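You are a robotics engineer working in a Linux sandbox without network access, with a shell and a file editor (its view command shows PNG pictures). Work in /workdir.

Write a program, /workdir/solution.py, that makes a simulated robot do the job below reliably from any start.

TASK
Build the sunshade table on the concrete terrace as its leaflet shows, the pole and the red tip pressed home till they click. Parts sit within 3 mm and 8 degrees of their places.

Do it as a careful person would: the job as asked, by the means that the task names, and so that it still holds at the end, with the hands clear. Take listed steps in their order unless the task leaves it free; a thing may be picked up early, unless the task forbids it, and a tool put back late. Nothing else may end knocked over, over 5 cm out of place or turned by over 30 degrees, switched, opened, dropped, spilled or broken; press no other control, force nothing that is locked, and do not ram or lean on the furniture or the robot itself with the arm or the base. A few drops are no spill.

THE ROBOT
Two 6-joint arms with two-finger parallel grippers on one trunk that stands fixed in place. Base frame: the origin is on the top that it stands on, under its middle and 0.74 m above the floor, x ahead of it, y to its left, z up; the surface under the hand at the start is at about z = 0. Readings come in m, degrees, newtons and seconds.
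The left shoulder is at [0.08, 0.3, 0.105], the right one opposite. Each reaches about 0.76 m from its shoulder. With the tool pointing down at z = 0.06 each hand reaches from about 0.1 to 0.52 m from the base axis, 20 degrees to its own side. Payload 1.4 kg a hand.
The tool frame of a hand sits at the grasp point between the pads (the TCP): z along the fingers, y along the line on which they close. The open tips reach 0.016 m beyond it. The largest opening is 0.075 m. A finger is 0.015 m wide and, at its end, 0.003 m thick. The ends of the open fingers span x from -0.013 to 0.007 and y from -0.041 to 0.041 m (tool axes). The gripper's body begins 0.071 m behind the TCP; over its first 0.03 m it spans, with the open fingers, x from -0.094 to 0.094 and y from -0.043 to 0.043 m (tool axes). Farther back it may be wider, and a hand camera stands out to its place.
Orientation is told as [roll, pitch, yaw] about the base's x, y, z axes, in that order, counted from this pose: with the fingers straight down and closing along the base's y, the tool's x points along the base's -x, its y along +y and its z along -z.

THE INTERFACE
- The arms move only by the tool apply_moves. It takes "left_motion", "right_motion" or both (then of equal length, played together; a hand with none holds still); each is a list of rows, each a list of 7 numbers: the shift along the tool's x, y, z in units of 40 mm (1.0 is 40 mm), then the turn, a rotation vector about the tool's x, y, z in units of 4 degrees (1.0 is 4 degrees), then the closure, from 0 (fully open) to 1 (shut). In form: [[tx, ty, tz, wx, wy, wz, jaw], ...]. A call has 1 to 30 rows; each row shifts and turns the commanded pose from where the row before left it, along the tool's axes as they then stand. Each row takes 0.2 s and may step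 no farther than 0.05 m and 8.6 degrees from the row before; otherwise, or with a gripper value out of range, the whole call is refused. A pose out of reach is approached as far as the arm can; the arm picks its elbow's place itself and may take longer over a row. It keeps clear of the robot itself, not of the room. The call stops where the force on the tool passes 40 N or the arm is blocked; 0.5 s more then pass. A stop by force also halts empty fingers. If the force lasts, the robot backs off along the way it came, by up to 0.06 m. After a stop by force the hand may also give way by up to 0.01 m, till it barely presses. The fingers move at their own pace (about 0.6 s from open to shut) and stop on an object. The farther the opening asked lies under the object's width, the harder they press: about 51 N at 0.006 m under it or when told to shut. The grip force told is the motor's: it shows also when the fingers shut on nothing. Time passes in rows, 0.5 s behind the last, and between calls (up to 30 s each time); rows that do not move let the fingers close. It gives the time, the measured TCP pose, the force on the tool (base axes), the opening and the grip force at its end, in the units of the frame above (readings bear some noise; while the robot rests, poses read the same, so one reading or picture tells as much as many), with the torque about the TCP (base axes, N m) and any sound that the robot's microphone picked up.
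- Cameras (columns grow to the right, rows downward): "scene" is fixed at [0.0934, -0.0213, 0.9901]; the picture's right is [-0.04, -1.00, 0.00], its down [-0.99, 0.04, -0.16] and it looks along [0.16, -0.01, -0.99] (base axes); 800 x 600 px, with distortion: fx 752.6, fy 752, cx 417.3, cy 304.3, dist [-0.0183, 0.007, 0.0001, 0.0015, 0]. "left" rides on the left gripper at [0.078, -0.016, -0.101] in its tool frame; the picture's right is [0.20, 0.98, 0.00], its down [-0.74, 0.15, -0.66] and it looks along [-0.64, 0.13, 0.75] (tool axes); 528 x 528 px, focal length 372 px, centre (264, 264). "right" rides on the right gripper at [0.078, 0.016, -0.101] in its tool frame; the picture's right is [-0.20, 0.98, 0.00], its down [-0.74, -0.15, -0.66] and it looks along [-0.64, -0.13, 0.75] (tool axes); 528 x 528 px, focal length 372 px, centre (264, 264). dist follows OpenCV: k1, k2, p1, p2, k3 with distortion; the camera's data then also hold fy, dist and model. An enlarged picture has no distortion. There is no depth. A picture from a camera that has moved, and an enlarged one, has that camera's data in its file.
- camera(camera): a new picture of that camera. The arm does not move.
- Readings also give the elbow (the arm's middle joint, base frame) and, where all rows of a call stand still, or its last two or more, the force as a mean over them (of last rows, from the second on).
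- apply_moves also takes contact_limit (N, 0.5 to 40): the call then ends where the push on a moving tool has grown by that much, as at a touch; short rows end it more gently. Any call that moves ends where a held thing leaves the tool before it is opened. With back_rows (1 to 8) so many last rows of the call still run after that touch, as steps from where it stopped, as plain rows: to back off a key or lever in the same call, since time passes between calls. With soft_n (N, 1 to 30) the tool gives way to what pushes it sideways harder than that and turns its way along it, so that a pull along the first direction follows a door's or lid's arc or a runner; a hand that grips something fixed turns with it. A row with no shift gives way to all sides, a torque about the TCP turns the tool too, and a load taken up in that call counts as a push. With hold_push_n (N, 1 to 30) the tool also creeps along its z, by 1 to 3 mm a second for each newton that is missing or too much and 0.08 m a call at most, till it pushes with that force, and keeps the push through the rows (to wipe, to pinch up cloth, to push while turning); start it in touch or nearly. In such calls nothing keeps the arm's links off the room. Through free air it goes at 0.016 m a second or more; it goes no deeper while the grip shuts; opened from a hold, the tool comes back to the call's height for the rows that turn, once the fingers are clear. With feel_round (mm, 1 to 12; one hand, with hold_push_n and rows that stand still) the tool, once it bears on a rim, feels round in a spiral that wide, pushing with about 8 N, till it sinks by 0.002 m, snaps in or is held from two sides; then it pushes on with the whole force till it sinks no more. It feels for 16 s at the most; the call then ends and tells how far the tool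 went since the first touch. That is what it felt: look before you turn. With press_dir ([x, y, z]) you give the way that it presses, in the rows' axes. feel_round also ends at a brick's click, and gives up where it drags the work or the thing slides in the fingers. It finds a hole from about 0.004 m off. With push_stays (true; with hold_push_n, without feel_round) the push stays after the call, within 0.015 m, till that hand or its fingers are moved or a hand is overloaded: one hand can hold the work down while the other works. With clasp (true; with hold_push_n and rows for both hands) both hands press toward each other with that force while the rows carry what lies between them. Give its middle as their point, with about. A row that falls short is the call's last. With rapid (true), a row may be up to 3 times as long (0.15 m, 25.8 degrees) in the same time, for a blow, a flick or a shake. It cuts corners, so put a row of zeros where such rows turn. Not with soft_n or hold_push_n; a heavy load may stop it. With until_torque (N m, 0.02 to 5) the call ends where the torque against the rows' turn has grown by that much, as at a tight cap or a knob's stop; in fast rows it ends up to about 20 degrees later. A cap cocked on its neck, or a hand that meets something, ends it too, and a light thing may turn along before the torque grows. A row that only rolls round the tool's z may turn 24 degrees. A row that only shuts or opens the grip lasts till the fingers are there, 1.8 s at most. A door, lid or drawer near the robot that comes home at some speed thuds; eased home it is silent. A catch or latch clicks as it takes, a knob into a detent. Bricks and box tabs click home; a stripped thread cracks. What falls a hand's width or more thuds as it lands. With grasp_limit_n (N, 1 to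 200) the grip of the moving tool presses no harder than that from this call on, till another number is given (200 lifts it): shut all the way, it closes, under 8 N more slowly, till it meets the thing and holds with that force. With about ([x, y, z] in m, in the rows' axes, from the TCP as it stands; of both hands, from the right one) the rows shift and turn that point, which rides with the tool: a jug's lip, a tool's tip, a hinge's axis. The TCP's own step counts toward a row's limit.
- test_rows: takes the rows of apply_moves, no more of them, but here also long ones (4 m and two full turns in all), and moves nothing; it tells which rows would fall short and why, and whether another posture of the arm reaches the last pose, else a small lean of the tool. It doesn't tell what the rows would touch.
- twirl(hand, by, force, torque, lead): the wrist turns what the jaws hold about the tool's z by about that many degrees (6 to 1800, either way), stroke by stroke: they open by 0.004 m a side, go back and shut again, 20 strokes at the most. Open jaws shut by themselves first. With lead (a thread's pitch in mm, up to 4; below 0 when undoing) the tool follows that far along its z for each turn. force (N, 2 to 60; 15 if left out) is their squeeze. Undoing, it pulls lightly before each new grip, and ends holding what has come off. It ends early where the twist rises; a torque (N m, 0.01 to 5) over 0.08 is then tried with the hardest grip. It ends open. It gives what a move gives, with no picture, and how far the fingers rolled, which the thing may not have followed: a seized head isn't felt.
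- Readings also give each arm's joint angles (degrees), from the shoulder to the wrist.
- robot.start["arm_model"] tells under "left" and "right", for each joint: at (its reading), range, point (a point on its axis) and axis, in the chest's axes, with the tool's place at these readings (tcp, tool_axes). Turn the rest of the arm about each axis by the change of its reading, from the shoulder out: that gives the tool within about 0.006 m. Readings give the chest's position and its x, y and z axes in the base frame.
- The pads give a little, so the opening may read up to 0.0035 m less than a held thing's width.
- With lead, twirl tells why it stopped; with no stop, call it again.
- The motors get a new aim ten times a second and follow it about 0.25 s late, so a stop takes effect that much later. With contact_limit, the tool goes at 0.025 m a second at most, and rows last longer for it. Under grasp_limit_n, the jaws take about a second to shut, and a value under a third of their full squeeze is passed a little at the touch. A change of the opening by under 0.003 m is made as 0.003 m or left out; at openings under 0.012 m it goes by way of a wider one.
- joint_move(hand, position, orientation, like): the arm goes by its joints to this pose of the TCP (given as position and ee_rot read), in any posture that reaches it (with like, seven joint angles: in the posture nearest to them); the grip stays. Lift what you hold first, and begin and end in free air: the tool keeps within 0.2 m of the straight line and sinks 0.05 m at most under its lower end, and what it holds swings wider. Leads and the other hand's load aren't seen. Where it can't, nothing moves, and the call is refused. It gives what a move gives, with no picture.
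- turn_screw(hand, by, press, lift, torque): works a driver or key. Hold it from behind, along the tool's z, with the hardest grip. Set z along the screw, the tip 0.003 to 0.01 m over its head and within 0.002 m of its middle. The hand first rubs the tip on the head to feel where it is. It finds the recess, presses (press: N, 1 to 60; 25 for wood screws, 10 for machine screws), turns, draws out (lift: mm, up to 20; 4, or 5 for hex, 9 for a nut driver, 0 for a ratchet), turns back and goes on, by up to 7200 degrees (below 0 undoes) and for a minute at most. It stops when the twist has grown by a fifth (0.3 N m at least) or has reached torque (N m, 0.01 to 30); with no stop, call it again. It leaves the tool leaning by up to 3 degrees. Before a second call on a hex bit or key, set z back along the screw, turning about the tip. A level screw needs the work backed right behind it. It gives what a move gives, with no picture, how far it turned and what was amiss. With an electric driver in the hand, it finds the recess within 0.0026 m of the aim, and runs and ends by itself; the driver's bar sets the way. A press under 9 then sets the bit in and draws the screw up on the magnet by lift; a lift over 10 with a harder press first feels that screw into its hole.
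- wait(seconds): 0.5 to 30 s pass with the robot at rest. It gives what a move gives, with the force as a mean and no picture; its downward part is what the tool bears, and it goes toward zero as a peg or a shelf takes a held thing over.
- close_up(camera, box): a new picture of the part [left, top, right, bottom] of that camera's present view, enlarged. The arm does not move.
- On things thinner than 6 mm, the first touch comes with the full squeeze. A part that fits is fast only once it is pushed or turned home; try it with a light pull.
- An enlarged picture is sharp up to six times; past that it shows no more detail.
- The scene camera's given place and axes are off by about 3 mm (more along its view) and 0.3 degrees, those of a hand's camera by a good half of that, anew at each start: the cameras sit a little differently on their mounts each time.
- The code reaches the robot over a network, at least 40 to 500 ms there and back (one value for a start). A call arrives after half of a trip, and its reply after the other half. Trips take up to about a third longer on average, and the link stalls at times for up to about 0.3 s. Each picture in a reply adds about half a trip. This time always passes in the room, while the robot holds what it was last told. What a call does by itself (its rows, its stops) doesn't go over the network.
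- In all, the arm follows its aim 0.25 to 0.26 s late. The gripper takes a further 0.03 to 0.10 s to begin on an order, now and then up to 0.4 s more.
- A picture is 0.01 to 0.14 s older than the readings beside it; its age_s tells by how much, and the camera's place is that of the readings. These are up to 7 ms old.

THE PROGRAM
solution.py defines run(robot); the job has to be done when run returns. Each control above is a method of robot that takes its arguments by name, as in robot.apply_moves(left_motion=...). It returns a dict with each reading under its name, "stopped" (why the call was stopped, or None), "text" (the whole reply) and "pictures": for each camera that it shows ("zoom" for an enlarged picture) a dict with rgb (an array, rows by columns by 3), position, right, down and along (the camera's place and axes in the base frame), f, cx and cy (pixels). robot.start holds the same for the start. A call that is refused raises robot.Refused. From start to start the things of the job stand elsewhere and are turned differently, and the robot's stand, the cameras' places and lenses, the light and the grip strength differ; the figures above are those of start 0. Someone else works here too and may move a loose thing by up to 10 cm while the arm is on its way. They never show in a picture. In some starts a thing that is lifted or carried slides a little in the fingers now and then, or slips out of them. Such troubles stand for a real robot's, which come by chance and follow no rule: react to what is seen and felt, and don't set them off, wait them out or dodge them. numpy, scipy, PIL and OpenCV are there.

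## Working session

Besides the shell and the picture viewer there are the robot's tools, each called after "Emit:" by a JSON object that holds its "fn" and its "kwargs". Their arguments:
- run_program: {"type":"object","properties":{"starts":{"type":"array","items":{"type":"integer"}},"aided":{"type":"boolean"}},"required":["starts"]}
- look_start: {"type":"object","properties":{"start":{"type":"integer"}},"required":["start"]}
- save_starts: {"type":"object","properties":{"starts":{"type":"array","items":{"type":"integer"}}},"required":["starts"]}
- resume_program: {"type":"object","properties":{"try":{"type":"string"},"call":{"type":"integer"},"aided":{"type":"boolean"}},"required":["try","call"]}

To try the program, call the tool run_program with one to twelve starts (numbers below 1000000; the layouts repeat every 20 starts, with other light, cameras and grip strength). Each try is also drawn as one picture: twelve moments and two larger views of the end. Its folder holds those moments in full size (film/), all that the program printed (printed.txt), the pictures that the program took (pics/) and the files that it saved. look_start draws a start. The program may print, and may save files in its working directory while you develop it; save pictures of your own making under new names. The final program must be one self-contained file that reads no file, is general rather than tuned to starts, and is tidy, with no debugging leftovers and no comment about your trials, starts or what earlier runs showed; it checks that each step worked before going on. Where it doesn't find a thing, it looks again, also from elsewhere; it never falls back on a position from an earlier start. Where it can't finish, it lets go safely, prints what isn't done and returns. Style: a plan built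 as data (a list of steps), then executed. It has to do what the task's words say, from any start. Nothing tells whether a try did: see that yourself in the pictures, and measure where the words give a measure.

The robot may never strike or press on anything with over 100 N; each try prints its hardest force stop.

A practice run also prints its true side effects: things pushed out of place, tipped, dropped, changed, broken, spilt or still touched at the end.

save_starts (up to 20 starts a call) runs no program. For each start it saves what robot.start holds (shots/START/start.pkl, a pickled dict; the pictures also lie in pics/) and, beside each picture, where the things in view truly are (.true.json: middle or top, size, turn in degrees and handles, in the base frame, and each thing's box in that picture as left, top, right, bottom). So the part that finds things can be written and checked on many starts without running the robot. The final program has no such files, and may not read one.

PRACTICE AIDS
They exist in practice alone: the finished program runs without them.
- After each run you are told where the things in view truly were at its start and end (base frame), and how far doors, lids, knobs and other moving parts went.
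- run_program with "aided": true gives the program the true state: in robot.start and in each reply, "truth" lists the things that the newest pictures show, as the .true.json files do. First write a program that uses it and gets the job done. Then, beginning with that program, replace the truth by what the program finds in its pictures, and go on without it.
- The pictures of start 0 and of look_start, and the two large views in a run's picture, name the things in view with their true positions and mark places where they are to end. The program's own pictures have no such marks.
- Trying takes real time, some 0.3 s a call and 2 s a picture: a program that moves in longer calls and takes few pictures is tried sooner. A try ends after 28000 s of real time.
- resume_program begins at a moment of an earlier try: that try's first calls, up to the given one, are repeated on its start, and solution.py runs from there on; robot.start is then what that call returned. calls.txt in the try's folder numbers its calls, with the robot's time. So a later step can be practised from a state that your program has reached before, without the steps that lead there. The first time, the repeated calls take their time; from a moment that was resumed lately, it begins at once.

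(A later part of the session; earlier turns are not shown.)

```bash
cd /workdir; cat src/80_build*
```

```text
# ---------------------------------------------------------------- building

class Builder:
    """Carries out the steps of the plan."""

    def __init__(self, robot):
        self.bench = Bench(robot)
        self.room, self.finder, self.planner = self.bench.room, Finder(self.bench), Planner(self.bench)
        self.gauge = Gauge(self.bench, self.finder)
        self.misses, self.placed = 0, None

    def holder(self):
        return next((arm for arm in self.room.arms if arm.held), None)

    def clear_off(self, arm):
        """Rises straight up till the hand and what it holds are clear of everything."""
        tools = shift(z=np.arange(0, 170, 6) * MM) @ arm.tool
        q = arm.solve(tools)
        reachable = np.logical_and.accumulate(arm.chain.slack(q) > 1 * DEG)
        best = np.argmax(np.minimum(self.room.gap(arm, q), 12 * MM) + reachable)
        if not best:
            return
        if arm.held:
            left = arm.glide(tools[best], arm.in_hand[:3, 3], 1.2 * MM, 10 * MM, snug=True)
        else:
            left = arm.glide(tools[best], across=2.5 * MM, step=15 * MM)
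        if left > 6 * MM:
            raise Trouble('the %s hand does not come free' % arm.hand)

    def grip(self, pick):
        """Takes hold of a part, after a last look at it."""
        arm, part = pick.arm, pick.part
        part.pose = pick.part_pose
        grasp = inverse(part.pose) @ pick.tool
        width, rise = grip_width(part.shape, grasp), self.planner.headroom(part, part.pose, pick.tool)
        self.bench.rest(self.room.other(arm))
        arm.open(width + max(pick.spread, SPREADS[0]))
        self.room.travel(arm, arm.solve(shift(z=rise) @ pick.tool))
        if not self.gauge.before_grip(arm, part):
            part.pose = None
            raise Trouble('the %s is no longer where it was' % part.name)
        if pick.spread < SPREADS[0]:
            arm.open(width + pick.spread)
        goal = part.pose @ grasp
        lowest = (carry(goal, FINGER[:, :3])[:, 2] - FINGER[:, 3]).min() - self.bench.ground(part.middle)
        goal = shift(z=max(0, 0.8 * MM - lowest)) @ goal
        across = min(1.5 * MM, pick.spread / 6)
        arm.settle(shift(z=arm.tool[2, 3] - goal[2, 3]) @ goal, across=across)
        left = arm.glide(goal, across=across, step=12 * MM)
        if left > 4 * MM:
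            raise Trouble('the hand does not get down to the %s' % part.name)
        arm.shut(part.kind.squeeze)
        log('  gripped', arm.hand, 'width %.1f of %.1f' % (arm.width / MM, width / MM), 'left %.1f' % (left / MM))  #D
        if not 0.85 * width - 2.5 * MM < arm.width < width + 3 * MM:
            arm.open(width + pick.spread)
            raise Trouble('the fingers did not close on the %s' % part.name)
        part.pose = pose(place=-arm.tool[:3, 1] * (inverse(arm.tool) @ part.pose @ shift(z=grasp[2, 3]))[1, 3]) @ part.pose
        arm.hold(part)

    def let_go(self, arm, frame):
        """Opens the fingers a little and draws back; the part is then expected at a pose."""
        part = arm.held
        arm.relax()
        arm.open(arm.width + 13 * MM)
        part.pose = frame
        self.clear_off(arm)

    def lay_down(self, arm, wanted=None):
        """Puts the held part down: at the pose wanted if it can, else wherever it goes best."""
        part = arm.held
        frame, lift = self.planner.drop_off(arm, wanted)
        self.room.travel(arm, arm.solve(shift(z=30 * MM) @ lift @ frame @ inverse(arm.in_hand)))
        with suppress(Trouble):
            self.gauge.in_fingers(arm)
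        goal, foot = lift @ frame @ inverse(arm.in_hand), arm.in_hand[:3, 3]
        slotted = part.kind is POLE and frame[2, 2] > 0.7
        arm.settle(shift(z=20 * MM) @ goal, foot)
        left = arm.glide(shift(z=-2 * MM) @ goal, foot, (2 - slotted) * MM, 4 * MM, snug=slotted)
        if slotted and left > 8 * MM:
            raise Trouble('the pole does not go back into its stand')
        self.let_go(arm, frame)

    def take(self, pick):
        """Picks a part up, and lays it down again if the pick is to that end."""
        self.misses = 0
        self.grip(pick)
        self.clear_off(pick.arm)
        self.gauge.in_fingers(pick.arm)
        if pick.stop is not None:
            self.lay_down(pick.arm, pick.stop)

    def fetch(self, step):
        """Gets a step's part into a hand in such a way that it can be built in."""
        for _ in range(4):
            self.take(self.planner.plan(self.finder.survey(step.kind), step))
            if self.holder():
                return
        raise Trouble('the %s does not come to lie as it should' % step.kind.name)

    def insert(self, arm, step):
        """Lines the held part up with its seat and lowers it."""
        part, helper = arm.held, self.room.other(arm)
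        frame = self.planner.release(arm, step)
        hover = (POLE_TOP if step.on_pole else DECK) + HOVER

        def tool_for(height):
            return shift(z=height - frame[2, 3]) @ frame @ inverse(arm.in_hand)

        self.bench.rest(helper)
        self.room.travel(arm, arm.solve(tool_for(hover)))
        arm.settle(tool_for(hover), arm.in_hand[:3, 3])
        heights = hover + 25 * MM, hover, (hover + frame[2, 3]) / 2, frame[2, 3]
        self.gauge.line_up(arm, step, [arm.solve(tool_for(height)) for height in heights])
        entry = (arm.in_hand @ shift(z=hover - HOVER - step.mouth * MM))[:3, 3]
        arm.settle(tool_for(hover), entry, 1 * MM, 0.7 * DEG)
        arm.glide(tool_for(step.mouth * MM + 5 * MM), entry, 1 * MM, 5 * MM)
        lead = min(7, 0.6 * (step.mouth - step.seat[1])) * MM
        left = arm.glide(tool_for(step.mouth * MM - lead), entry, 0.6 * MM, 2 * MM, snug=True)
        off = self.gauge.measure(helper, part, step, 10 * MM)
        part.pose = arm.tool @ arm.in_hand
        log('  entered, left %.1f' % (left / MM))  #D
        depth = lead - left if off is None else (step.mouth - step.seat[1]) * MM - off[2, 3]
        if depth < 2.5 * MM or off is not None and norm(off[:2, 3]) > 2.5 * MM:
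            raise Trouble('the %s has not found its way in' % part.name)
        if step.press and leverage(arm, arm.q) < PRESS_LEVER:
            self.press(arm, step.press)
        else:
            line = shift(*-arm.miss(tool_for(frame[2, 3]), entry)[0][:2])
            left = arm.glide(line @ tool_for(frame[2, 3]), entry, 0.8 * MM, 6 * MM, snug=not step.press)
        log('  lowered, left %.1f' % (left / MM), 'drop %.0f' % (frame[2, 3] / MM - step.seat[1]), 'lever %.0f' % (leverage(arm, arm.q) / MM))  #D
        self.placed = part
        self.let_go(arm, shift(z=step.seat[1] * MM - frame[2, 3]) @ frame)

    def press(self, arm, most):
        arm.shut(200)
        arm.held.clicked = arm.press(arm.in_hand[:3, 3], most)

    def press_from_above(self, part, step):
        """Takes a part that stands loose in its seat with the hand that can push best, and presses it."""
        self.bench.rest()
        pick = self.planner.plan_press(part)
        self.grip(pick)
        log('  lever %.0f' % (leverage(pick.arm, pick.arm.q) / MM))  #D
        self.press(pick.arm, 39)
        self.let_go(pick.arm, self.bench.terrace.pose @ seat_of(step))

    def check(self, part, step):
        """Sees to it that a part let go at its seat sits there, pressed home if need be; then it counts as built."""
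        off = np.eye(4) if part.clicked else self.gauge.inspect(part, step)
        if off is None:
            expected, part.pose = part.pose, None
            try:
                self.finder.survey(part.kind)
            finally:
                self.placed, part.pose = (part, expected) if part.pose is None else (None, part.pose)
            raise Trouble('the %s is not seen at its seat' % part.name)
        if step.press and not part.clicked and upright(off):
            self.press_from_above(part, step)
            if not part.clicked:
                raise Trouble('the %s has not clicked' % part.name)
        self.placed = None
        if not part.clicked and not seated(off, part.kind):
            self.take(self.planner.plan([part], step))
            raise Trouble('the %s did not sit as it should' % part.name)
        true_seat(part)  #D
        part.seat = seat_of(step) @ spin(heading(off[:, 0]))
        part.pose = self.bench.terrace.pose @ part.seat

    def attempt(self, step):
        """Carries a step on from where it stands; after two misses with one grasp, the part is taken anew."""
        arm = self.holder()
        if arm and self.misses > 1:
            self.lay_down(arm)
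        elif arm:
            self.bench.rest()
            self.bench.follow_terrace()
        if not self.holder() and not self.placed:
            self.fetch(step)
        if self.holder():
            self.misses += 1
            self.insert(self.holder(), step)
        self.check(self.placed, step)

    def recover(self):
        """Gets both hands into free air after a trouble; what can't be lifted, or is at its seat, is let go."""
        for arm in self.room.arms:
            with suppress(Trouble):
                arm.send([arm.aim] * 3)
                if arm.held and arm.width < 0.5 * grip_width(arm.held.shape, inverse(arm.in_hand)):
                    arm.held.pose = None
                    arm.open(20 * MM)
                if arm.held and arm.clicked:
                    arm.held.clicked, self.placed = True, arm.held
                if not arm.held or arm.held is not self.placed:
                    self.clear_off(arm)
                    continue
            with suppress(Trouble):
                if arm.held:
                    self.placed = arm.held if norm((arm.held.pose - self.bench.terrace.pose)[:2, 3]) < 0.06 else None
                    self.let_go(arm, arm.held.pose)
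                else:
                    arm.open(arm.width + 8 * MM)
                    self.clear_off(arm)

    def achieve(self, step):
        """Carries out a step, with several attempts; tells whether it is done."""
        for count in range(8):
            self.planner.whim = count
            try:
                log('=====', step.name)  #D
                self.attempt(step)
                return True
            except (Trouble, ValueError) as trouble:
                print('%s: %s' % (step.name, trouble))
                log('TROUBLE', trouble if isinstance(trouble, Trouble) else traceback.format_exc())  #D
                self.recover()
        return False

    def finish(self):
        """Puts down what a hand still holds, and takes both hands away from the work."""
        arm = self.holder()
        with suppress(Trouble):
            if arm:
                self.lay_down(arm)
        with suppress(Trouble):
            self.bench.rest()


def upright(off):
    """Whether a pose in a seat's frame stands on the seat's axis."""
    return norm(off[:2, 3]) < 2.5 * MM and norm(off[:2, 2]) < 6 * DEG


def seated(off, kind):
    turned = wrap(heading(off[:, 0]), kind.period * DEG) if kind.period > 10 else 0
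    return upright(off) and abs(off[2, 3]) < 2.5 * MM and abs(turned) < 5.5 * DEG


def run(robot):
    builder, steps = Builder(robot), list(PLAN)
    try:
        builder.bench.prepare()
        while steps and builder.achieve(steps[0]):
            steps.pop(0)
        builder.finish()
    except Trouble as trouble:
        print(trouble)
    print('Not done: ' + '; '.join(step.name for step in steps) if steps else 'The sunshade table is built.')
```

```bash
cd /workdir; cat src/00_head.py src/10_math.py src/20_shapes.py src/25_kit.py
```

```text
"""Builds the toy sunshade table on its terrace, step by step as the leaflet shows.

Everything is measured in pictures: the scene camera finds the things, the hand cameras
calibrate the arms on the terrace and line each part up with its seat.  Lengths are in
metres and angles in radians unless a name says otherwise.
"""
from collections import namedtuple
from contextlib import suppress

import cv2
import numpy as np
from scipy.optimize import least_squares
from scipy.spatial.transform import Rotation

MM = 1e-3
DEG = np.pi / 180
HANDS = ('left', 'right')
EX, EY, EZ = np.eye(3)


class Trouble(Exception):
    """An attempt at a step did not work."""


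# ---------------------------------------------------------------- poses

def norm(v):
    return np.linalg.norm(v, axis=-1)


def unit(v):
    return v / (norm(v)[..., None] + 1e-12)


def turn(vector):
    return Rotation.from_rotvec(vector).as_matrix()


def turn_of(matrix):
    return Rotation.from_matrix(matrix).as_rotvec()


def about(axis, angle):
    """Rotations about the x (0), y (1) or z (2) axis."""
    i, j = (axis + 1) % 3, (axis + 2) % 3
    out = np.zeros(np.shape(angle) + (3, 3))
    out[..., axis, axis] = 1
    out[..., i, i] = out[..., j, j] = np.cos(angle)
    out[..., j, i] = np.sin(angle)
    out[..., i, j] = -np.sin(angle)
    return out


def pose(rotation=np.eye(3), place=(0, 0, 0)):
    shape = np.broadcast_shapes(np.shape(rotation)[:-2], np.shape(place)[:-1])
    out = np.zeros(shape + (4, 4))
    out[..., :3, :3], out[..., :3, 3], out[..., 3, 3] = rotation, place, 1
    return out


def shift(x=0.0, y=0.0, z=0.0):
    return pose(place=np.stack(np.broadcast_arrays(x, y, z), -1))


def spin(angle):
    return pose(about(2, angle))


def twist(x):
    return pose(turn(x[..., 3:]), x[..., :3])


def inverse(frame):
    back = np.swapaxes(frame[..., :3, :3], -1, -2)
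    return pose(back, -(back @ frame[..., :3, 3:])[..., 0])


def carry(frame, points):
    """Points (n, 3) given in a frame, or in each of many frames, in the parent's axes."""
    return points @ np.swapaxes(frame[..., :3, :3], -1, -2) + frame[..., None, :3, 3]


def aligning(a, b):
    """The smallest rotation that takes direction a to direction b."""
    axis = np.cross(a, b)
    return turn(unit(axis) * np.arctan2(norm(axis), np.dot(a, b)))


def heading(v):
    return np.arctan2(v[..., 1], v[..., 0])


def wrap(angle, period=2 * np.pi):
    return (angle + period / 2) % period - period / 2


def combine(*values):
    """All combinations of the given values, as one flat array for each."""
    return [a.ravel() for a in np.meshgrid(*values, indexing='ij')]


def tool_reading(reply, hand):
    tilt = Rotation.from_euler('xyz', reply[hand + '_ee_rot'], degrees=True).as_matrix()
    return pose(tilt @ about(1, np.pi), reply[hand + '_position'])


def camera_reading(picture):
    axes = np.column_stack([picture[k] for k in ('right', 'down', 'along')])
    return pose(turn(turn_of(axes)), picture['position'])


# ---------------------------------------------------------------- shapes
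# An edge is a row: point, direction, and 1 for a thin dark line or 0 for a step in colour.

def segment(a, b, spacing, thin=0):
    a, b = np.asarray(a, float), np.asarray(b, float)
    n = max(2, int(norm(b - a) / spacing))
    along = (np.arange(n)[:, None] + 0.5) / n
    return np.c_[a + along * (b - a), np.tile(unit(b - a), (n, 1)), np.full(n, thin)]


def loop(corners, spacing, thin=0):
    return np.vstack([segment(a, b, spacing, thin) for a, b in zip(corners, np.roll(corners, -1, 0))])


def circle(radius, z, y=0.0, spacing=2.5 * MM):
    n = int(np.clip(2 * np.pi * radius / spacing, 8, 48))
    c, s = np.cos(np.arange(n) * 2 * np.pi / n), np.sin(np.arange(n) * 2 * np.pi / n)
    return np.c_[radius * c, y + radius * s, np.full(n, z), -s, c, np.zeros((n, 2))]


class Box:
    """A block between two corners (mm); its upper rim and any marks show as edges."""

    colours = ()

    def __init__(self, low, high, spacing=4, marks=()):
        self.low, self.high = np.array(low) * MM, np.array(high) * MM
        (x0, y0, _), (x1, y1, z) = self.low, self.high
        rim = loop([(x0, y0, z), (x1, y0, z), (x1, y1, z), (x0, y1, z)], spacing * MM)
        self.fixed_edges = np.vstack([rim, *marks])
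        self.skin = np.transpose(combine(*zip(self.low, self.high)))

    def distance(self, points):
        out = np.maximum(self.low - points, points - self.high)
        return norm(np.maximum(out, 0)) + np.minimum(out.max(-1), 0)

    def inside(self, points, depth):
        return np.maximum(self.low - points, points - self.high).max(-1) < -depth

    def edges(self, eye):
        return self.fixed_edges


class Lathe:
    """A round thing on its z axis; its profile and the rings that show are (radius, height) in mm.

    colours are (name, from, to) bands of height.  With star, it has that polygon as its lowest rim.
    """

    def __init__(self, profile, rings=(), colours=(), star=None):
        self.profile = np.array(profile) * MM
        self.radius, self.height = self.profile.max(0)
        self.low = np.array([-self.radius, -self.radius, 0])
        self.high = np.array([self.radius, self.radius, self.height])
        self.border = np.vstack([(0, 0), self.profile, (0, self.height)])
        self.sides = list(zip(self.profile[:-1], self.profile[1:]))
        self.rings = np.vstack([circle(*ring, spacing=1.5 * MM) for ring in np.array(rings or profile) * MM])
        self.bores = 2 * norm(self.rings[:, :2]) < self.width(self.rings[:, 2]) - 2 * MM
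        self.star = np.zeros((0, 7))
        if star is not None:
            self.star, self.sides = loop(np.array(star) * MM, 3 * MM), self.sides[-1:]
        spacing = max(3 * MM, self.radius / 6)
        nodes = np.vstack([segment((*a, 0), (*b, 0), spacing)[:, :2]
                           for a, b in zip(self.border[:-1], self.border[1:])])
        self.skin = np.vstack([circle(r, z, spacing=spacing)[:, :3] for r, z in nodes])
        self.colours = [(name, self.skin[(self.skin[:, 2] >= a * MM) & (self.skin[:, 2] <= b * MM)])
                        for name, a, b in colours]

    def width(self, z):
        return 2 * np.interp(z, self.profile[:, 1], self.profile[:, 0], left=-1, right=-1)

    def distance(self, points):
        r, z = np.hypot(points[..., 0], points[..., 1]), points[..., 2]
        nearest = np.inf
        for (r0, z0), (dr, dz) in zip(self.border, np.diff(self.border, axis=0)):
            t = np.clip(((r - r0) * dr + (z - z0) * dz) / (dr * dr + dz * dz), 0, 1)
            nearest = np.minimum(nearest, np.hypot(r - r0 - t * dr, z - z0 - t * dz))
        return np.where(2 * r < self.width(z), -nearest, nearest)

    def inside(self, points, depth):
        return self.distance(points) < -depth

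    def edges(self, eye):
        edge_on = abs(eye[2] - self.rings[:, 2]) < 0.25 * norm(eye[:2])
        out = [self.star, self.rings[~(edge_on & (self.bores | (self.rings[:, :2] @ eye[:2] < 0)))]]
        for (r0, z0), (r1, z1) in self.sides:
            if z1 - z0 < 2 * MM:
                continue
            ratio = (r0 + (r1 - r0) * (eye[2] - z0) / (z1 - z0)) / (norm(eye[:2]) + 1e-9)
            for sign in (-1, 1) if abs(ratio) < 1 else ():
                way = about(2, heading(eye) + sign * np.arccos(ratio))[:, 0]
                out.append(segment(r0 * way + z0 * EZ, r1 * way + z1 * EZ, 1.5 * MM))
        return np.vstack(out)


class Thing:
    """A shape at a pose in the base frame."""

    def __init__(self, name, shape, frame=None):
        self.name, self.shape, self.pose = name, shape, frame

    @property
    def middle(self):
        return carry(self.pose, (self.shape.low + self.shape.high)[None] / 2)[0]

    def gap(self, centres, radii, weights=1, limit=60 * MM):
        """The least weighted clearance, up to a limit, of each set of balls from this thing."""
        local = carry(inverse(self.pose), centres)
        gaps = np.maximum(self.shape.low - local, local - self.shape.high).max(-1) - radii
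        near = gaps < limit
        gaps[near] = self.shape.distance(local[near]) - np.broadcast_to(radii, near.shape)[near]
        return np.minimum((gaps * weights).min(-1), limit)

    def hides(self, eye, points):
        local = carry(inverse(self.pose), np.vstack([eye, points]))
        rays = local[1:] - local[0] + 1e-12
        ends = (np.array([self.shape.low, self.shape.high])[:, None] - local[0]) / rays
        first, last = np.maximum(ends.min(0).max(1), 0), np.minimum(ends.max(0).min(1), 1)
        hit = first < last
        along = first[hit, None] + (last - first)[hit, None] * np.linspace(0.02, 0.98, 20)
        hit[hit] = self.shape.inside(local[0] + along[..., None] * rays[hit, None], 0.15 * MM).any(1)
        return hit


class Balls:
    """Balls (rows of centre and radius) that stand for an arm."""

    def __init__(self, balls):
        self.centres, self.radii = balls[:, :3], balls[:, 3]

    def hides(self, eye, points):
        to, rays = self.centres - eye, points - eye
        along = np.clip(rays @ to.T / (rays ** 2).sum(1)[:, None], 0, 1)
        miss = norm(along[..., None] * rays[:, None] - to)
        return (miss < self.radii)[:, norm(to) > self.radii + 8 * MM].any(1)


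# ---------------------------------------------------------------- the kit
# The terrace and what stands about it are given in the frame of the site: on the table
# under the terrace's middle, x toward the leaflet, y along the work board.

COLOURS = {  # hue and its spread in degrees, least and most saturation
    'yellow': (46, 10, 0.56, 2), 'white': (0, 400, -0.02, 0.3), 'wood': (36, 12, 0.33, 0.85), 'blue': (207, 25, 0.25, 2),
    'pink': (339, 17, 0.26, 0.8), 'lavender': (305, 80, 0.008, 0.22), 'red': (4, 15, 0.52, 2)}
SURFACES = ('table', 'board', 'terrace')
DECK = 24 * MM
POLE_TOP = 157 * MM
WELL = 48 * MM
POINTS = 9
BORE = 4.45


def terrace_marks():
    lines = [segment((x, -67 * MM, DECK), (x, 67 * MM, DECK), 4 * MM, 1) for x in np.arange(-40, 41, 20) * MM]
    lines += [segment((-52 * MM, y, DECK), (52 * MM, y, DECK), 4 * MM, 1) for y in np.arange(-50, 51, 20) * MM]
    lines, rims = np.vstack(lines), []
    for y, radius in (-WELL, 13.7 * MM), (0, 5.8 * MM), (WELL, 13.7 * MM):
        lines = lines[np.hypot(lines[:, 0], lines[:, 1] - y) > radius + 3 * MM]
        rims.append(circle(radius, DECK, y))
    return rims + [lines]


def canopy(radius, notch_height, shoulder, height, colour):
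    angles = np.arange(2 * POINTS) * np.pi / POINTS
    radii = np.tile([radius, 0.87 * radius], POINTS)
    star = np.c_[radii * np.cos(angles), radii * np.sin(angles), np.tile([0.7, notch_height], POINTS)]
    return Lathe([(radius, 0.5), (0.87 * radius, notch_height - 0.3), (8, shoulder), (8, height)],
                 [(8, shoulder), (8, height), (BORE, height)], [(colour, 3, height + 1)], star)


def tube(radius, height, colour):
    rings = [(r, z) for r in (BORE, radius) for z in (0, height)]
    return Lathe([(radius, 0), (radius, height)], rings, [(colour, -1, height + 1)])


TERRACE = Box((-55, -70, 6), (55, 70, 24), marks=terrace_marks())
BOARD = Box((-110, -300, 0), (130, 300, 6), 10)
STAND = Box((35, 222, 6), (75, 262, 24))
PEG = Lathe([(3.5, 0), (3.5, 10)])
PEGS = (-50, 135, 6), (-50, 205, 6), (50, 150, 6)
BOARD_COLOUR = np.array([186, 186, 172])
TABLE = Box((-2000, -2000, -50), (2000, 2000, 0), 1000)
WALL = Box((370, -2000, 0), (500, 2000, 2000), 1000)
POOLSIDE = Box((-90, -800, 0), (200, -480, 95), 1000)
OTHER_LEAFLET = Box((130, -1200, 0), (500, -440, 280), 1000)
LEAFLET = Box((0, -210, -3), (305, 210, 0), 8)
LEAFLET_ROOM = Box((-5, -220, -15), (312, 220, 4), 1000)
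LEAFLET_SLOPE = 60 * DEG
CLUTTER = Box((140, -500, 0), (700, 500, 60), 1000)
ARM_FOOT = Box((-50, -130, 0), (50, 130, 58), 1000)
BOOM = Box((-300, -55, 0), (55, 55, 1000), 1000)


# holds: (height on the part's axis, place along the fingers) in mm, best first.  squeeze: grip force in N.
# leans: the tilts in degrees at which it can rest.  period: the turn in degrees after which it looks the same.
# two_way: both ends are alike.  holder: where the board keeps it, in mm.
Kind = namedtuple('Kind', 'name shape holds squeeze leans period two_way holder', defaults=(10, False, None))

STOOL = Kind('stool', Lathe([(10.9, 0), (12, 1.2), (12, 28.9), (14, 29), (14, 35.5), (12.5, 37)],
                   [(12, 1.2), (12, 28.9), (14, 29), (13.6, 36.3)], [('white', -1, 27), ('yellow', 29.5, 38)]),
             [(33, 7), (33, 10), (14, 7)], 20, (0, 86, 180))
POLE = Kind('bamboo pole', Lathe([(3, 0), (4, 1), (4, 146), (3, 147)], colours=[('wood', -1, 148)]),
            [(134, 5), (110, 13)], 40, (90,), two_way=True, holder=(55, 242, 10))
SHORT_SLEEVE = Kind('short blue sleeve', tube(8, 30, 'blue'), [(21, 7), (21, 11), (21, 13)], 12, (0, 90), two_way=True)
LONG_SLEEVE = Kind('long pink sleeve', tube(8, 50, 'pink'), [(40, 7), (38, 11), (38, 13)], 12, (0, 90), two_way=True)
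TABLE_TOP = Kind('round table top', tube(27.8, 8, 'wood'), [(4, 10), (6, 13)], 20, (0,), two_way=True, holder=(50, 150, 11))
LARGE_CANOPY = Kind('large canopy', canopy(64, 3.4, 25.4, 42, 'lavender'), [(37, 9), (38, 12)], 12, (0,), 360 // POINTS)
SMALL_CANOPY = Kind('small canopy', canopy(34, 2, 13, 28, 'pink'), [(23, 9), (24, 12)], 12, (0,), 360 // POINTS)
TIP = Kind('red tip', Lathe([(7, 0), (7, 15), (3.9, 20), (1, 21)], [(4.3, 0), (7, 0), (7, 15), (3.9, 20)], [('red', -1, 22)]),
           [(11, 12), (9, 13), (8, 15)], 20, (0, 90))


class Part(Thing):
    """A part of the kit; seat is its pose on the terrace once it is built in."""

    def __init__(self, kind):
        super().__init__(kind.name, kind.shape)
        self.kind, self.seat, self.clicked = kind, None, False

    @property
    def pivot(self):
        """The frame that it rocks about: at its foot if it stands, else at its middle."""
        return self.pose if self.pose[2, 2] > 0.7 else pose(self.pose[:3, :3], self.middle)

    @property
    def size(self):
        return norm(self.shape.high - self.shape.low)

    def resting(self):
        """Its poses at rest on the level z = 0, with its middle over the origin."""
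        frames = []
        for lean in self.kind.leans:
            turns = np.arange(0, 180 if self.kind.two_way else 360, 10) if lean % 180 else np.zeros(1)
            turns = np.arange(0, self.kind.period, 4) if self.kind.period > 10 else turns
            leaning = pose(about(1, lean * DEG)) @ shift(z=-self.shape.height / 2)
            frames += list(shift(z=-carry(leaning, self.shape.skin)[:, 2].min()) @ spin(turns * DEG) @ leaning)
        return np.array(frames)

    def leeway(self, shift_mm, tilt_deg):
        """Play for a fit: shifts along the base's axes, tilts and, for a canopy, its turn."""
        return [play([self], self.pivot, 0, (tilt_deg, tilt_deg, 4 * (self.kind.period > 10))),
                play([self], pose(place=self.middle), shift_mm, 0)]

    def rockings(self):
        """Its pose, and that pose tilted a little every way."""
        tilt, way = combine(np.array([3.5, 7]) * DEG, np.arange(0, 360, 45) * DEG)
        rocked = self.pivot @ spin(way) @ pose(about(1, tilt)) @ spin(-way)
        return [self.pose, *(rocked @ inverse(self.pivot) @ self.pose)]


# ---------------------------------------------------------------- the plan
# seat: y and z of the part's foot on the terrace, in mm.  mouth: the foot's height when the fit begins.
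# on_pole: it goes over the pole, not into the terrace.  press: it has to be pressed till it clicks, with up to so many N.

Step = namedtuple('Step', 'name kind seat mouth on_pole press', defaults=(False, 0))

PLAN = [
    Step('stool into the left well', STOOL, (48, 10.5), 24),
    Step('stool into the right well', STOOL, (-48, 10.5), 24),
    Step('pole into the terrace', POLE, (0, 10), 24, press=39),
    Step('short sleeve onto the pole', SHORT_SLEEVE, (0, 24), 157, on_pole=True),
    Step('table top onto the pole', TABLE_TOP, (0, 54), 157, on_pole=True),
    Step('long sleeve onto the pole', LONG_SLEEVE, (0, 62), 157, on_pole=True),
    Step('large canopy onto the pole', LARGE_CANOPY, (0, 88), 133, on_pole=True),
    Step('small canopy onto the pole', SMALL_CANOPY, (0, 118), 145, on_pole=True),
    Step('red tip onto the pole', TIP, (0, 147.5), 157, on_pole=True, press=24),
]
```

```bash
cd /workdir; cat src/30_vision.py src/75_sight.py
```

```text
# ---------------------------------------------------------------- pictures

class View:
    """A picture with its camera's pose in the base frame; white is the camera's colour cast."""

    def __init__(self, picture, frame, white=np.ones(3)):
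        self.rgb, self.pose, self.white = np.asarray(picture['rgb']), frame, white
        self.focal, self.centre = picture['f'], np.array([picture['cx'], picture['cy']]) - 0.5
        if picture.get('dist') is not None:
            lens, ideal = (np.array([[self.focal, 0, self.centre[0]], [0, fy, self.centre[1]], [0, 0, 1]])
                           for fy in (picture.get('fy', self.focal), self.focal))
            self.rgb = cv2.undistort(self.rgb, lens, np.array(picture['dist']), None, ideal)
        self.size = np.array(self.rgb.shape[1::-1])
        tone = cv2.GaussianBlur(np.log(self.rgb.astype('f4') + 40), (0, 0), 0.7)
        self.tone = 2 * tone - tone.mean(2, keepdims=True)
        self.maps = {}

    @property
    def eye(self):
        return self.pose[:3, 3]

    def pixels(self, points):
        local = (points - self.eye) @ self.pose[:3, :3]
        return local[..., :2] / np.maximum(local[..., 2:], MM) * self.focal + self.centre

    def grain(self, points):
        """The pixels, one at least, to the smallest detail that the shapes get right at these points."""
        return max(1.0, 0.3 * MM * self.focal / np.median(norm(points - self.eye)))

    def on_level(self, pixel, z):
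        """Where the ray through a pixel meets the level at height z."""
        ray = self.pose[:3, :3] @ np.r_[pixel - self.centre, self.focal]
        return self.eye + ray * (z - self.eye[2]) / min(ray[2], -1e-6)

    def shows(self, points, blockers):
        pixels = self.pixels(points)
        seen = ((pixels > 3) & (pixels < self.size - 4)).all(1)
        for blocker in blockers:
            seen[seen] = ~blocker.hides(self.eye, points[seen])
        return seen

    def outline(self, thing, blockers):
        """The thing's edges in sight: points, their normals in the picture, and their kinds."""
        edges = thing.shape.edges(carry(inverse(thing.pose), self.eye[None])[0])
        points = carry(thing.pose, edges[:, :3])
        along = self.pixels(points + 0.1 * MM * edges[:, 3:6] @ thing.pose[:3, :3].T) - self.pixels(points)
        long_enough = norm(along) > 0.03 * MM * self.focal / norm(points - self.eye)
        seen = self.shows(points, blockers) & long_enough
        return points[seen], unit(along[seen])[:, ::-1] * [1, -1], edges[seen, 6]

    def coloured(self, thing, blockers):
        """The thing's surface points in sight, by colour."""
        bands = [(name, carry(thing.pose, points)) for name, points in thing.shape.colours]
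        return [(name, points[self.shows(points, blockers)]) for name, points in bands]

    def likeness(self, colour):
        """For each pixel, from 0 to 1, how well it goes with a colour of the kit."""
        if colour not in self.maps:
            rgb = cv2.GaussianBlur(self.rgb, (0, 0), 0.8) / (255 * self.white)
            hue, depth, light = cv2.split(cv2.cvtColor(rgb.astype('f4'), cv2.COLOR_RGB2HSV))
            middle, spread, least, most = COLOURS[colour]
            self.maps[colour] = np.clip(np.minimum.reduce([
                (spread - abs(wrap(hue - middle, 360))) / 6, (depth - least) / (0.3 * least + 0.02),
                (most - depth) / 0.08, (light - 0.14) / 0.08]) + 0.5, 0, 1)
        return self.maps[colour]

    def edginess(self, shrink):
        """For eight directions, how near each pixel of a shrunk picture lies to such an edge."""
        if shrink not in self.maps:
            small = cv2.resize(self.tone, None, fx=1 / shrink, fy=1 / shrink, interpolation=cv2.INTER_AREA)
            gx, gy = cv2.Sobel(small, -1, 1, 0) / 8, cv2.Sobel(small, -1, 0, 1) / 8
            xx, xy, yy = (gx * gx).sum(2), (gx * gy).sum(2), (gy * gy).sum(2)
            layers = []
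            for angle in np.arange(8) * np.pi / 8:
                c, s = float(np.cos(angle)), float(np.sin(angle))
                across = np.clip(c * c * xx + 2 * c * s * xy + s * s * yy, 0, xx + yy)
                lead = np.maximum(np.sqrt(across) - 1.5 * np.sqrt(xx + yy - across), 0)
                layers.append(cv2.GaussianBlur(np.tanh(lead / 0.03), (0, 0), 1.0))
            self.maps[shrink] = np.array(layers) - 0.5 * np.mean(layers, 0)
        return self.maps[shrink]

    def match(self, points, normals, thin, reach):
        """Looks across each expected edge: where the picture's edge is, and how clear it is."""
        pixels, offsets = self.pixels(points), np.arange(-reach - 2, reach + 2.01, 0.5)
        line = pixels[:, None] + offsets[:, None] * normals[:, None]
        aside = (normals[:, ::-1] * [-1, 1])[:, None]
        tone = sum(cv2.remap(self.tone, (line + k * aside).astype('f4'), None, cv2.INTER_LINEAR,
                             borderMode=cv2.BORDER_REPLICATE) for k in (-1.5, 0, 1.5)) / 3
        grey = tone.mean(2)
        before, after = grey[:, :-8] - grey[:, 4:-4], grey[:, 8:] - grey[:, 4:-4]
        groove = np.where(np.minimum(before, after) > 0, 3.5 * (before + after), 0)
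        strength = np.where(thin[:, None] > 0, groove, norm(tone[:, 6:-2] - tone[:, 2:-6]))
        a, b, c, offsets = strength[:, :-2], strength[:, 1:-1], strength[:, 2:], offsets[5:-5]
        merit = np.where((b >= a) & (b > c) & (b > 0.04), np.tanh(b / 0.2), 0)
        best = np.arange(len(points)), (merit * np.exp(-1.4 * (offsets / reach) ** 2)).argmax(1)
        between = np.clip((a - c)[best] / np.minimum((a - 2 * b + c)[best], -1e-6), -1, 1) / 4
        return pixels + (offsets[best[1]] + between)[:, None] * normals, merit[best]


def look_up(layers, pixels, *layer):
    """Values of a map at pixels; 0 outside it."""
    x, y = np.moveaxis(np.rint(pixels).astype(int), -1, 0)
    height, width = layers.shape[-2:]
    inside = (x >= 0) & (x < width) & (y >= 0) & (y < height)
    return layers[(*layer, y.clip(0, height - 1), x.clip(0, width - 1))] * inside


def directions(normals):
    """Each edge's direction, one of eight, and a weight by which rare directions count for more."""
    layer = np.rint(heading(normals) / (np.pi / 8)).astype(int) % 8
    weight = np.bincount(layer)[layer] ** -0.5
    return layer, weight * len(weight) / (weight.sum() + 1e-9)


def lattice(step, spans, axes=np.eye(3)):
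    """Shifts in steps, up to the spans either way along three axes (columns)."""
    ticks = [np.arange(-(span // step), span // step + 1) * step for span in spans]
    return np.transpose(combine(*ticks)) @ axes.T, step


def search(views, things, poses, shifts, blockers):
    """Tries a thing at each pose with each shift, any further things with it; gives (score, pose), best first."""
    moves, step = shifts
    riding = [np.eye(4) if thing.pose is None else inverse(things[0].pose) @ thing.pose for thing in things]
    found = []
    for frame in poses:
        trial = [Thing(thing.name, thing.shape, frame @ offset) for thing, offset in zip(things, riding)]
        sums, counts = np.zeros((2, len(moves))), np.full((2, 1), 12.0)
        for view in views:
            shrink = int(np.clip(step * view.focal / norm(trial[0].middle - view.eye) / 1.6, 1, 6))
            for thing in trial:
                points, normals, thin = view.outline(thing, trial + blockers)
                keep = np.flatnonzero(thin == 0)
                keep = keep[::1 + len(keep) // 120]
                layer, weight = directions(normals[keep])
                pixels = (view.pixels(points[keep] + moves[:, None]) + 0.5) / shrink - 0.5
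                sums[0] += look_up(view.edginess(shrink), pixels, layer) @ weight
                counts[0] += len(keep)
                for colour, points in view.coloured(thing, trial + blockers):
                    points = points[::1 + len(points) // 40]
                    sums[1] += 0.5 * look_up(view.likeness(colour), view.pixels(points + moves[:, None])).sum(1)
                    counts[1] += len(points)
        score = (sums / counts).sum(0) - 0.04 * (norm(moves) / (norm(moves).max() + MM)) ** 2
        found.append((score.max(), pose(place=moves[score.argmax()]) @ frame))
    return sorted(found, key=lambda entry: -entry[0])


Play = namedtuple('Play', 'items frame sigma')


def play(items, frame, shift_mm, turn_deg):
    """Lets views or things move together by about so much, along and round a frame's axes."""
    return Play(items, frame.copy(), np.r_[np.ones(3) * shift_mm * MM, np.ones(3) * turn_deg * DEG] + 1e-7)


def fit(views, things, plays, blockers, reaches=(6, 4, 3, 2)):
    """Moves what has play till the things' edges lie on the pictures'; gives the moves' covariance."""
    starts = [[item.pose for item in p.items] for p in plays]
    stiffness = np.concatenate([p.sigma for p in plays]) ** -2
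    x = np.zeros(len(stiffness))
    for reach in reaches:
        pairs = []
        for view in views:
            for thing in things:
                points, normals, thin = view.outline(thing, blockers)
                if len(points):
                    grain = view.grain(points)
                    pairs.append((view, thing, carry(inverse(thing.pose), points), normals / grain,
                                  *view.match(points, normals, thin, round(reach * grain))))
        for _ in range(4):
            normal, pull = np.diag(stiffness), stiffness * x
            for view, thing, local, normals, seen, merit in pairs:
                points = carry(thing.pose, local)
                pixels, depth = view.pixels(points), (points - view.eye) @ view.pose[:3, 2]
                error = ((pixels - seen) * normals).sum(1)
                slope = np.c_[view.focal * normals, ((view.centre - pixels) * normals).sum(1)]
                slope = slope / depth[:, None] @ view.pose[:3, :3].T
                rows = np.zeros((len(points), len(x)))
                for i, p in enumerate(plays):
                    sign = (thing in p.items) - (view in p.items)
                    if sign:
                        way = sign * slope @ p.frame[:3, :3]
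                        rows[:, 6 * i:6 * i + 6] = np.c_[way, np.cross(carry(inverse(p.frame), points), way)]
                weight = merit / (1 + (error / (0.35 * reach)) ** 2) ** 2
                # An outline may look a little swollen or shrunk, which tells nothing about its distance.
                outward = np.sign(((pixels - view.pixels(thing.middle)) * normals).sum(1))
                swell = rows.T @ (weight * outward) / (weight.sum() + 10)
                weighted = (rows - np.outer(outward, swell)).T * weight
                normal += weighted @ rows
                pull += weighted @ error
            x -= np.linalg.solve(normal, pull)
            moved = {}
            for p, first, move in zip(plays, starts, x.reshape(-1, 6)):
                for item, frame in zip(p.items, first):
                    moved[item] = item.pose = p.frame @ twist(move) @ inverse(p.frame) @ moved.get(item, frame)
    return np.linalg.inv(normal)


def support(views, thing, blockers, slack=0.5 * MM):
    """The shares of a thing's edges and colours that the pictures bear out, and its edges in sight."""
    edges, colours = [np.zeros(0)], [np.zeros(0)]
    for view in views:
        points, normals, thin = view.outline(thing, blockers)
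        if len(points):
            allowed = np.maximum(0.8, slack * view.focal / norm(points - view.eye))
            seen, merit = view.match(points, normals, thin, int(np.median(allowed)) + 2)
            edges.append(directions(normals)[1] * np.minimum(2 * merit, 1) * (norm(seen - view.pixels(points)) < allowed))
        colours += [look_up(view.likeness(name), view.pixels(spots)) for name, spots in view.coloured(thing, blockers)]
    edges, colours = np.concatenate(edges), np.concatenate(colours)
    return edges.sum() / max(len(edges), 1), colours.sum() / max(len(colours), 1), len(edges)



# ---------------------------------------------------------------- looking closely

def plane_lattice(view, step, reach):
    return lattice(step, (reach, reach, 0), view.pose[:3, :3])


class Gauge:
    """Measures parts with the hands' cameras: in the fingers, and against their seats."""

    def __init__(self, bench, finder):
        self.bench, self.room, self.finder = bench, bench.room, finder

    def before_grip(self, arm, part):
        """Fits a part that lies under the open hand; tells whether it is still about where it was."""
        view = arm.look(part.middle, part.size + 45 * MM)
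        centre = pose(place=part.middle)
        swings = np.arange(-12, 13, 3) * DEG if part.pose[2, 2] < 0.7 or part.kind.period > 10 else np.zeros(1)
        self.finder.refine(view, part, centre @ spin(swings) @ inverse(centre) @ part.pose, 10 * MM)
        snap('before ' + part.name, [view], [part], self.room.blockers(), (part.middle, 0.5 * part.size + 0.015))  #D
        log('  relook', (part.middle - centre[:3, 3]) / MM)  #D
        return self.finder.borne_out([view], part, 0.45)

    def in_fingers(self, arm):
        """Fits the held part in its hand's picture, and gives that view."""
        part = arm.held
        view, blockers = arm.look(part.middle, part.size + 50 * MM), self.finder.others(part)
        pads = arm.tool @ shift(z=9 * MM)
        before = arm.in_hand  #D
        aside = unit(np.cross(pads[:3, 1], pads[:3, 3] - view.eye))
        axes = np.c_[aside, pads[:3, 1], np.cross(aside, pads[:3, 1])]
        for swing, spans, least in (1.5, (6, 1, 0), 0.7), (4, (12, 1, 9), 0.55), (9, (18, 1, 18), 0.45):
            frames = pads @ pose(about(1, np.arange(-8, 9) * swing * DEG)) @ inverse(pads) @ arm.tool @ arm.in_hand
            part.pose = search([view], [part], frames, lattice(1 * MM, np.array(spans) * MM, axes), blockers)[0][1]
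            fit([view], [part], [play([part], pads, (2, 1, 2), (1, 4, 1)), *part.leeway(0, 0)], self.room.blockers())
            snap('held ' + part.name, [view], [part], self.room.blockers(), (part.middle, 0.5 * part.size + 0.015))  #D
            if self.finder.borne_out([view], part, least):
                arm.hold(part)
                d = inverse(shift(z=9 * MM)) @ arm.in_hand @ inverse(before) @ shift(z=9 * MM)  #D
                log('  in hand', d[:3, 3] / MM, turn_of(d[:3, :3]) / DEG, 'width %.1f' % (arm.width / MM))  #D
                return view
        part.pose = arm.tool @ arm.in_hand
        raise Trouble('the %s is not seen in the fingers' % part.name)

    def landmarks(self, step):
        """What a step's part is lined up with: the terrace, or the pole and what sits high on it."""
        if not step.on_pole:
            return [self.bench.terrace]
        return [part for part in self.bench.built() if part.seat[2, 3] + part.shape.height > POLE_TOP - 50 * MM]

    def register(self, view, marks, riders=()):
        """Shifts a view, and things that ride with its camera, till it shows landmarks in their places."""
        blockers = [thing for thing in self.room.blockers() if thing not in marks]
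        if sum(len(view.outline(mark, blockers + marks)[0]) for mark in marks) < 30:
            return False
        found = search([view], marks, [marks[0].pose], plane_lattice(view, 0.6 * MM, 9 * MM), blockers)[0][1]
        for item in view, *riders:
            item.pose = marks[0].pose @ inverse(found) @ item.pose
        return True

    def outlooks(self, arm, point, subjects, partner=None):
        """Postures in which the arm's camera sees things round a point from the side: angles, bearings, merits."""
        q, cameras = self.room.outlooks(arm, point, (0.18, 0.45), 20 * MM, partner)
        rays = cameras[:, :3, 3] - point
        rise = unit(rays)[:, 2]
        merit = np.clip(1.25 - 1.3 * abs(rise - (0.2 if point[2] > 0.1 else 0.45)), 0, 1) * (1.2 - norm(rays))
        for thing in subjects:
            marks = carry(thing.pose, thing.shape.fixed_edges[:, :3] if thing.name in SURFACES else thing.shape.skin)
            marks = marks[np.argsort(norm(marks - point))[:max(100, len(marks) // 3)]]
            marks = marks[::1 + len(marks) // 25]
            blockers = [b for b in self.room.things() if b is not thing and b.gap(point[None, None], 0, limit=1) < 0.2]
            for i in np.flatnonzero(merit > 0.3):
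                hidden = [b.hides(cameras[i, :3, 3], marks) for b in blockers + [self.room.other(arm).body()]]
                merit[i] *= np.sqrt(1 - np.any(hidden, 0).mean())
        return q, heading(rays), merit * (merit > 0.3)

    def line_up(self, arm, step, path):
        """Measures the held part against its seat from two sides; path is what the arm will pass through."""
        part, helper, marks = arm.held, self.room.other(arm), self.landmarks(step)
        landmark = marks[0]
        mouth = carry(self.bench.terrace.pose, np.array([[0, step.seat[0] * MM, POLE_TOP if step.on_pole else DECK]]))[0]
        centre, span = mouth + 15 * MM * EZ, max(2 * part.shape.radius + 40 * MM, 90 * MM if step.on_pole else 130 * MM)
        own = self.in_fingers(arm)
        views, good = [own], []
        if self.register(own, marks, [part]):
            arm.trust(own)
        q, bearings, merit = self.outlooks(helper, mouth, [part, landmark], path)
        for count in range(4):
            taken = [heading(view.eye - mouth) for view in good or views[:self.shows(own, landmark)]]
            if not merit.any():
                break
            sides = abs(np.sin(bearings[:, None] - (np.array(taken) if taken else bearings))) * (1 if taken else merit)
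            best = np.argmax(merit * (0.05 + np.minimum(sides.max(1), 0.9)))
            self.room.travel(helper, q[best])
            merit = merit * np.where(abs(wrap(bearings - bearings[best])) < 8 * DEG, 0.5, 1)
            views.append(helper.look(centre, span))
            self.register(views[-1], marks)
            part.pose = search(views[-1:], [part], [part.pose], plane_lattice(views[-1], 0.6 * MM, 10 * MM),
                               self.finder.others(part))[0][1]
            own.pose = part.pose @ inverse(arm.in_hand) @ arm.mount
            pivot = pose(place=mouth)
            plays = [play([part], part.pose, 1, 1.5), play([own, part], pivot, 3, 0.4)]
            plays += [play([view], pivot, 2, 0.3) for view in views[1:]]
            plays += [loose for mark in marks[1:] for loose in mark.leeway(0.3, 1)]
            fit(views, [part, *marks], plays, self.room.blockers())
            arm.trust(own)
            arm.hold(part)
            helper.trust(views[-1])
            good = [view for view in views if self.shows(view, landmark) and self.shows(view, part)]
            ways = np.array([heading(view.eye - mouth) for view in good])
            snap('line ' + part.name, views, [part, *marks], self.room.blockers(), (centre, span / 2))  #D
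            log('  line up', (part.pose[:3, 3] - mouth) / MM, 'tilt', part.pose[:2, 2] / DEG, 'drift', (arm.drift @ pivot - pivot)[:3, 3] / MM, 'ways', ways / DEG, [[round(100 * support([v], t, self.room.blockers())[0]) for t in (part, landmark)] for v in views])  #D
            if len(good) > 1 and abs(np.sin(ways[:, None] - ways)).max() > 0.62 - 0.08 * count:
                return
        raise Trouble('the %s and its seat are not seen from two sides' % part.name)

    def shows(self, view, thing):
        edges, _, seen = support([view], thing, self.room.blockers())
        return bool(edges > 0.45 and edges * seen > 14)

    def measure(self, arm, part, step, rises):
        """Fits a part near its present pose in one picture; gives its pose in its seat's frame, or None."""
        low = carry(part.pose, np.array([[0, 0, min(part.shape.height / 2, 30 * MM)]]))[0]
        view = arm.look(low, max(2 * part.shape.radius + 40 * MM, 130 * MM))
        marks = [self.bench.terrace, *self.bench.built()]
        self.register(view, self.landmarks(step) if low[2] > 0.09 else marks)
        swings = np.arange(-20, 20, 2.5) * DEG if part.kind.period > 10 else np.zeros(1)
        aside = unit(np.cross(view.eye - low, EZ))
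        shifts = lattice(0.6 * MM, (4 * MM, 0, rises), np.c_[aside, np.cross(EZ, aside), EZ])
        part.pose = search([view], [part], part.pose @ spin(swings), shifts, self.finder.others(part))[0][1]
        fit([view], [part, *marks], [*part.leeway((0.7, 0.7, 3), 1.5), play([view], pose(place=low), 1.5, 0.3)], self.room.blockers())
        snap('measure ' + part.name, [view], [part, *marks], self.room.blockers(), (low, 0.065))  #D
        off = inverse(self.bench.terrace.pose @ seat_of(step)) @ part.pose
        log('  measured', off[:3, 3] / MM, 'tilt', off[:2, 2] / DEG, 'turn %.1f' % (wrap(heading(off[:, 0]), part.kind.period * DEG) / DEG))  #D
        return off if self.finder.borne_out([view], part, 0.45) else None

    def inspect(self, part, step):
        """Looks at a part that was let go at its seat, from up to three sides; gives what measure gives."""
        guess, point = part.pose, carry(part.pose, np.array([[0, 0, min(part.shape.height / 2, 30 * MM)]]))[0]
        sides = [(merit, arm, q, bearing) for arm in self.room.arms
                 for q, bearing, merit in zip(*self.outlooks(arm, point, [part]))]
        for _ in range(3):
            sides = [side for side in sides if side[0] and self.room.gap(side[1], side[2][None])[0] > 18 * MM]
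            if sides:
                _, arm, q, bearing = max(sides, key=lambda side: side[0] - 0.3 * norm((side[2] - side[1].q) * LEVER))
                self.room.travel(arm, q)
                off = self.measure(arm, part, step, 15 * MM)
                if off is not None:
                    return off
                part.pose, sides = guess, [side for side in sides if abs(wrap(side[3] - bearing)) > 25 * DEG]
        return None
```

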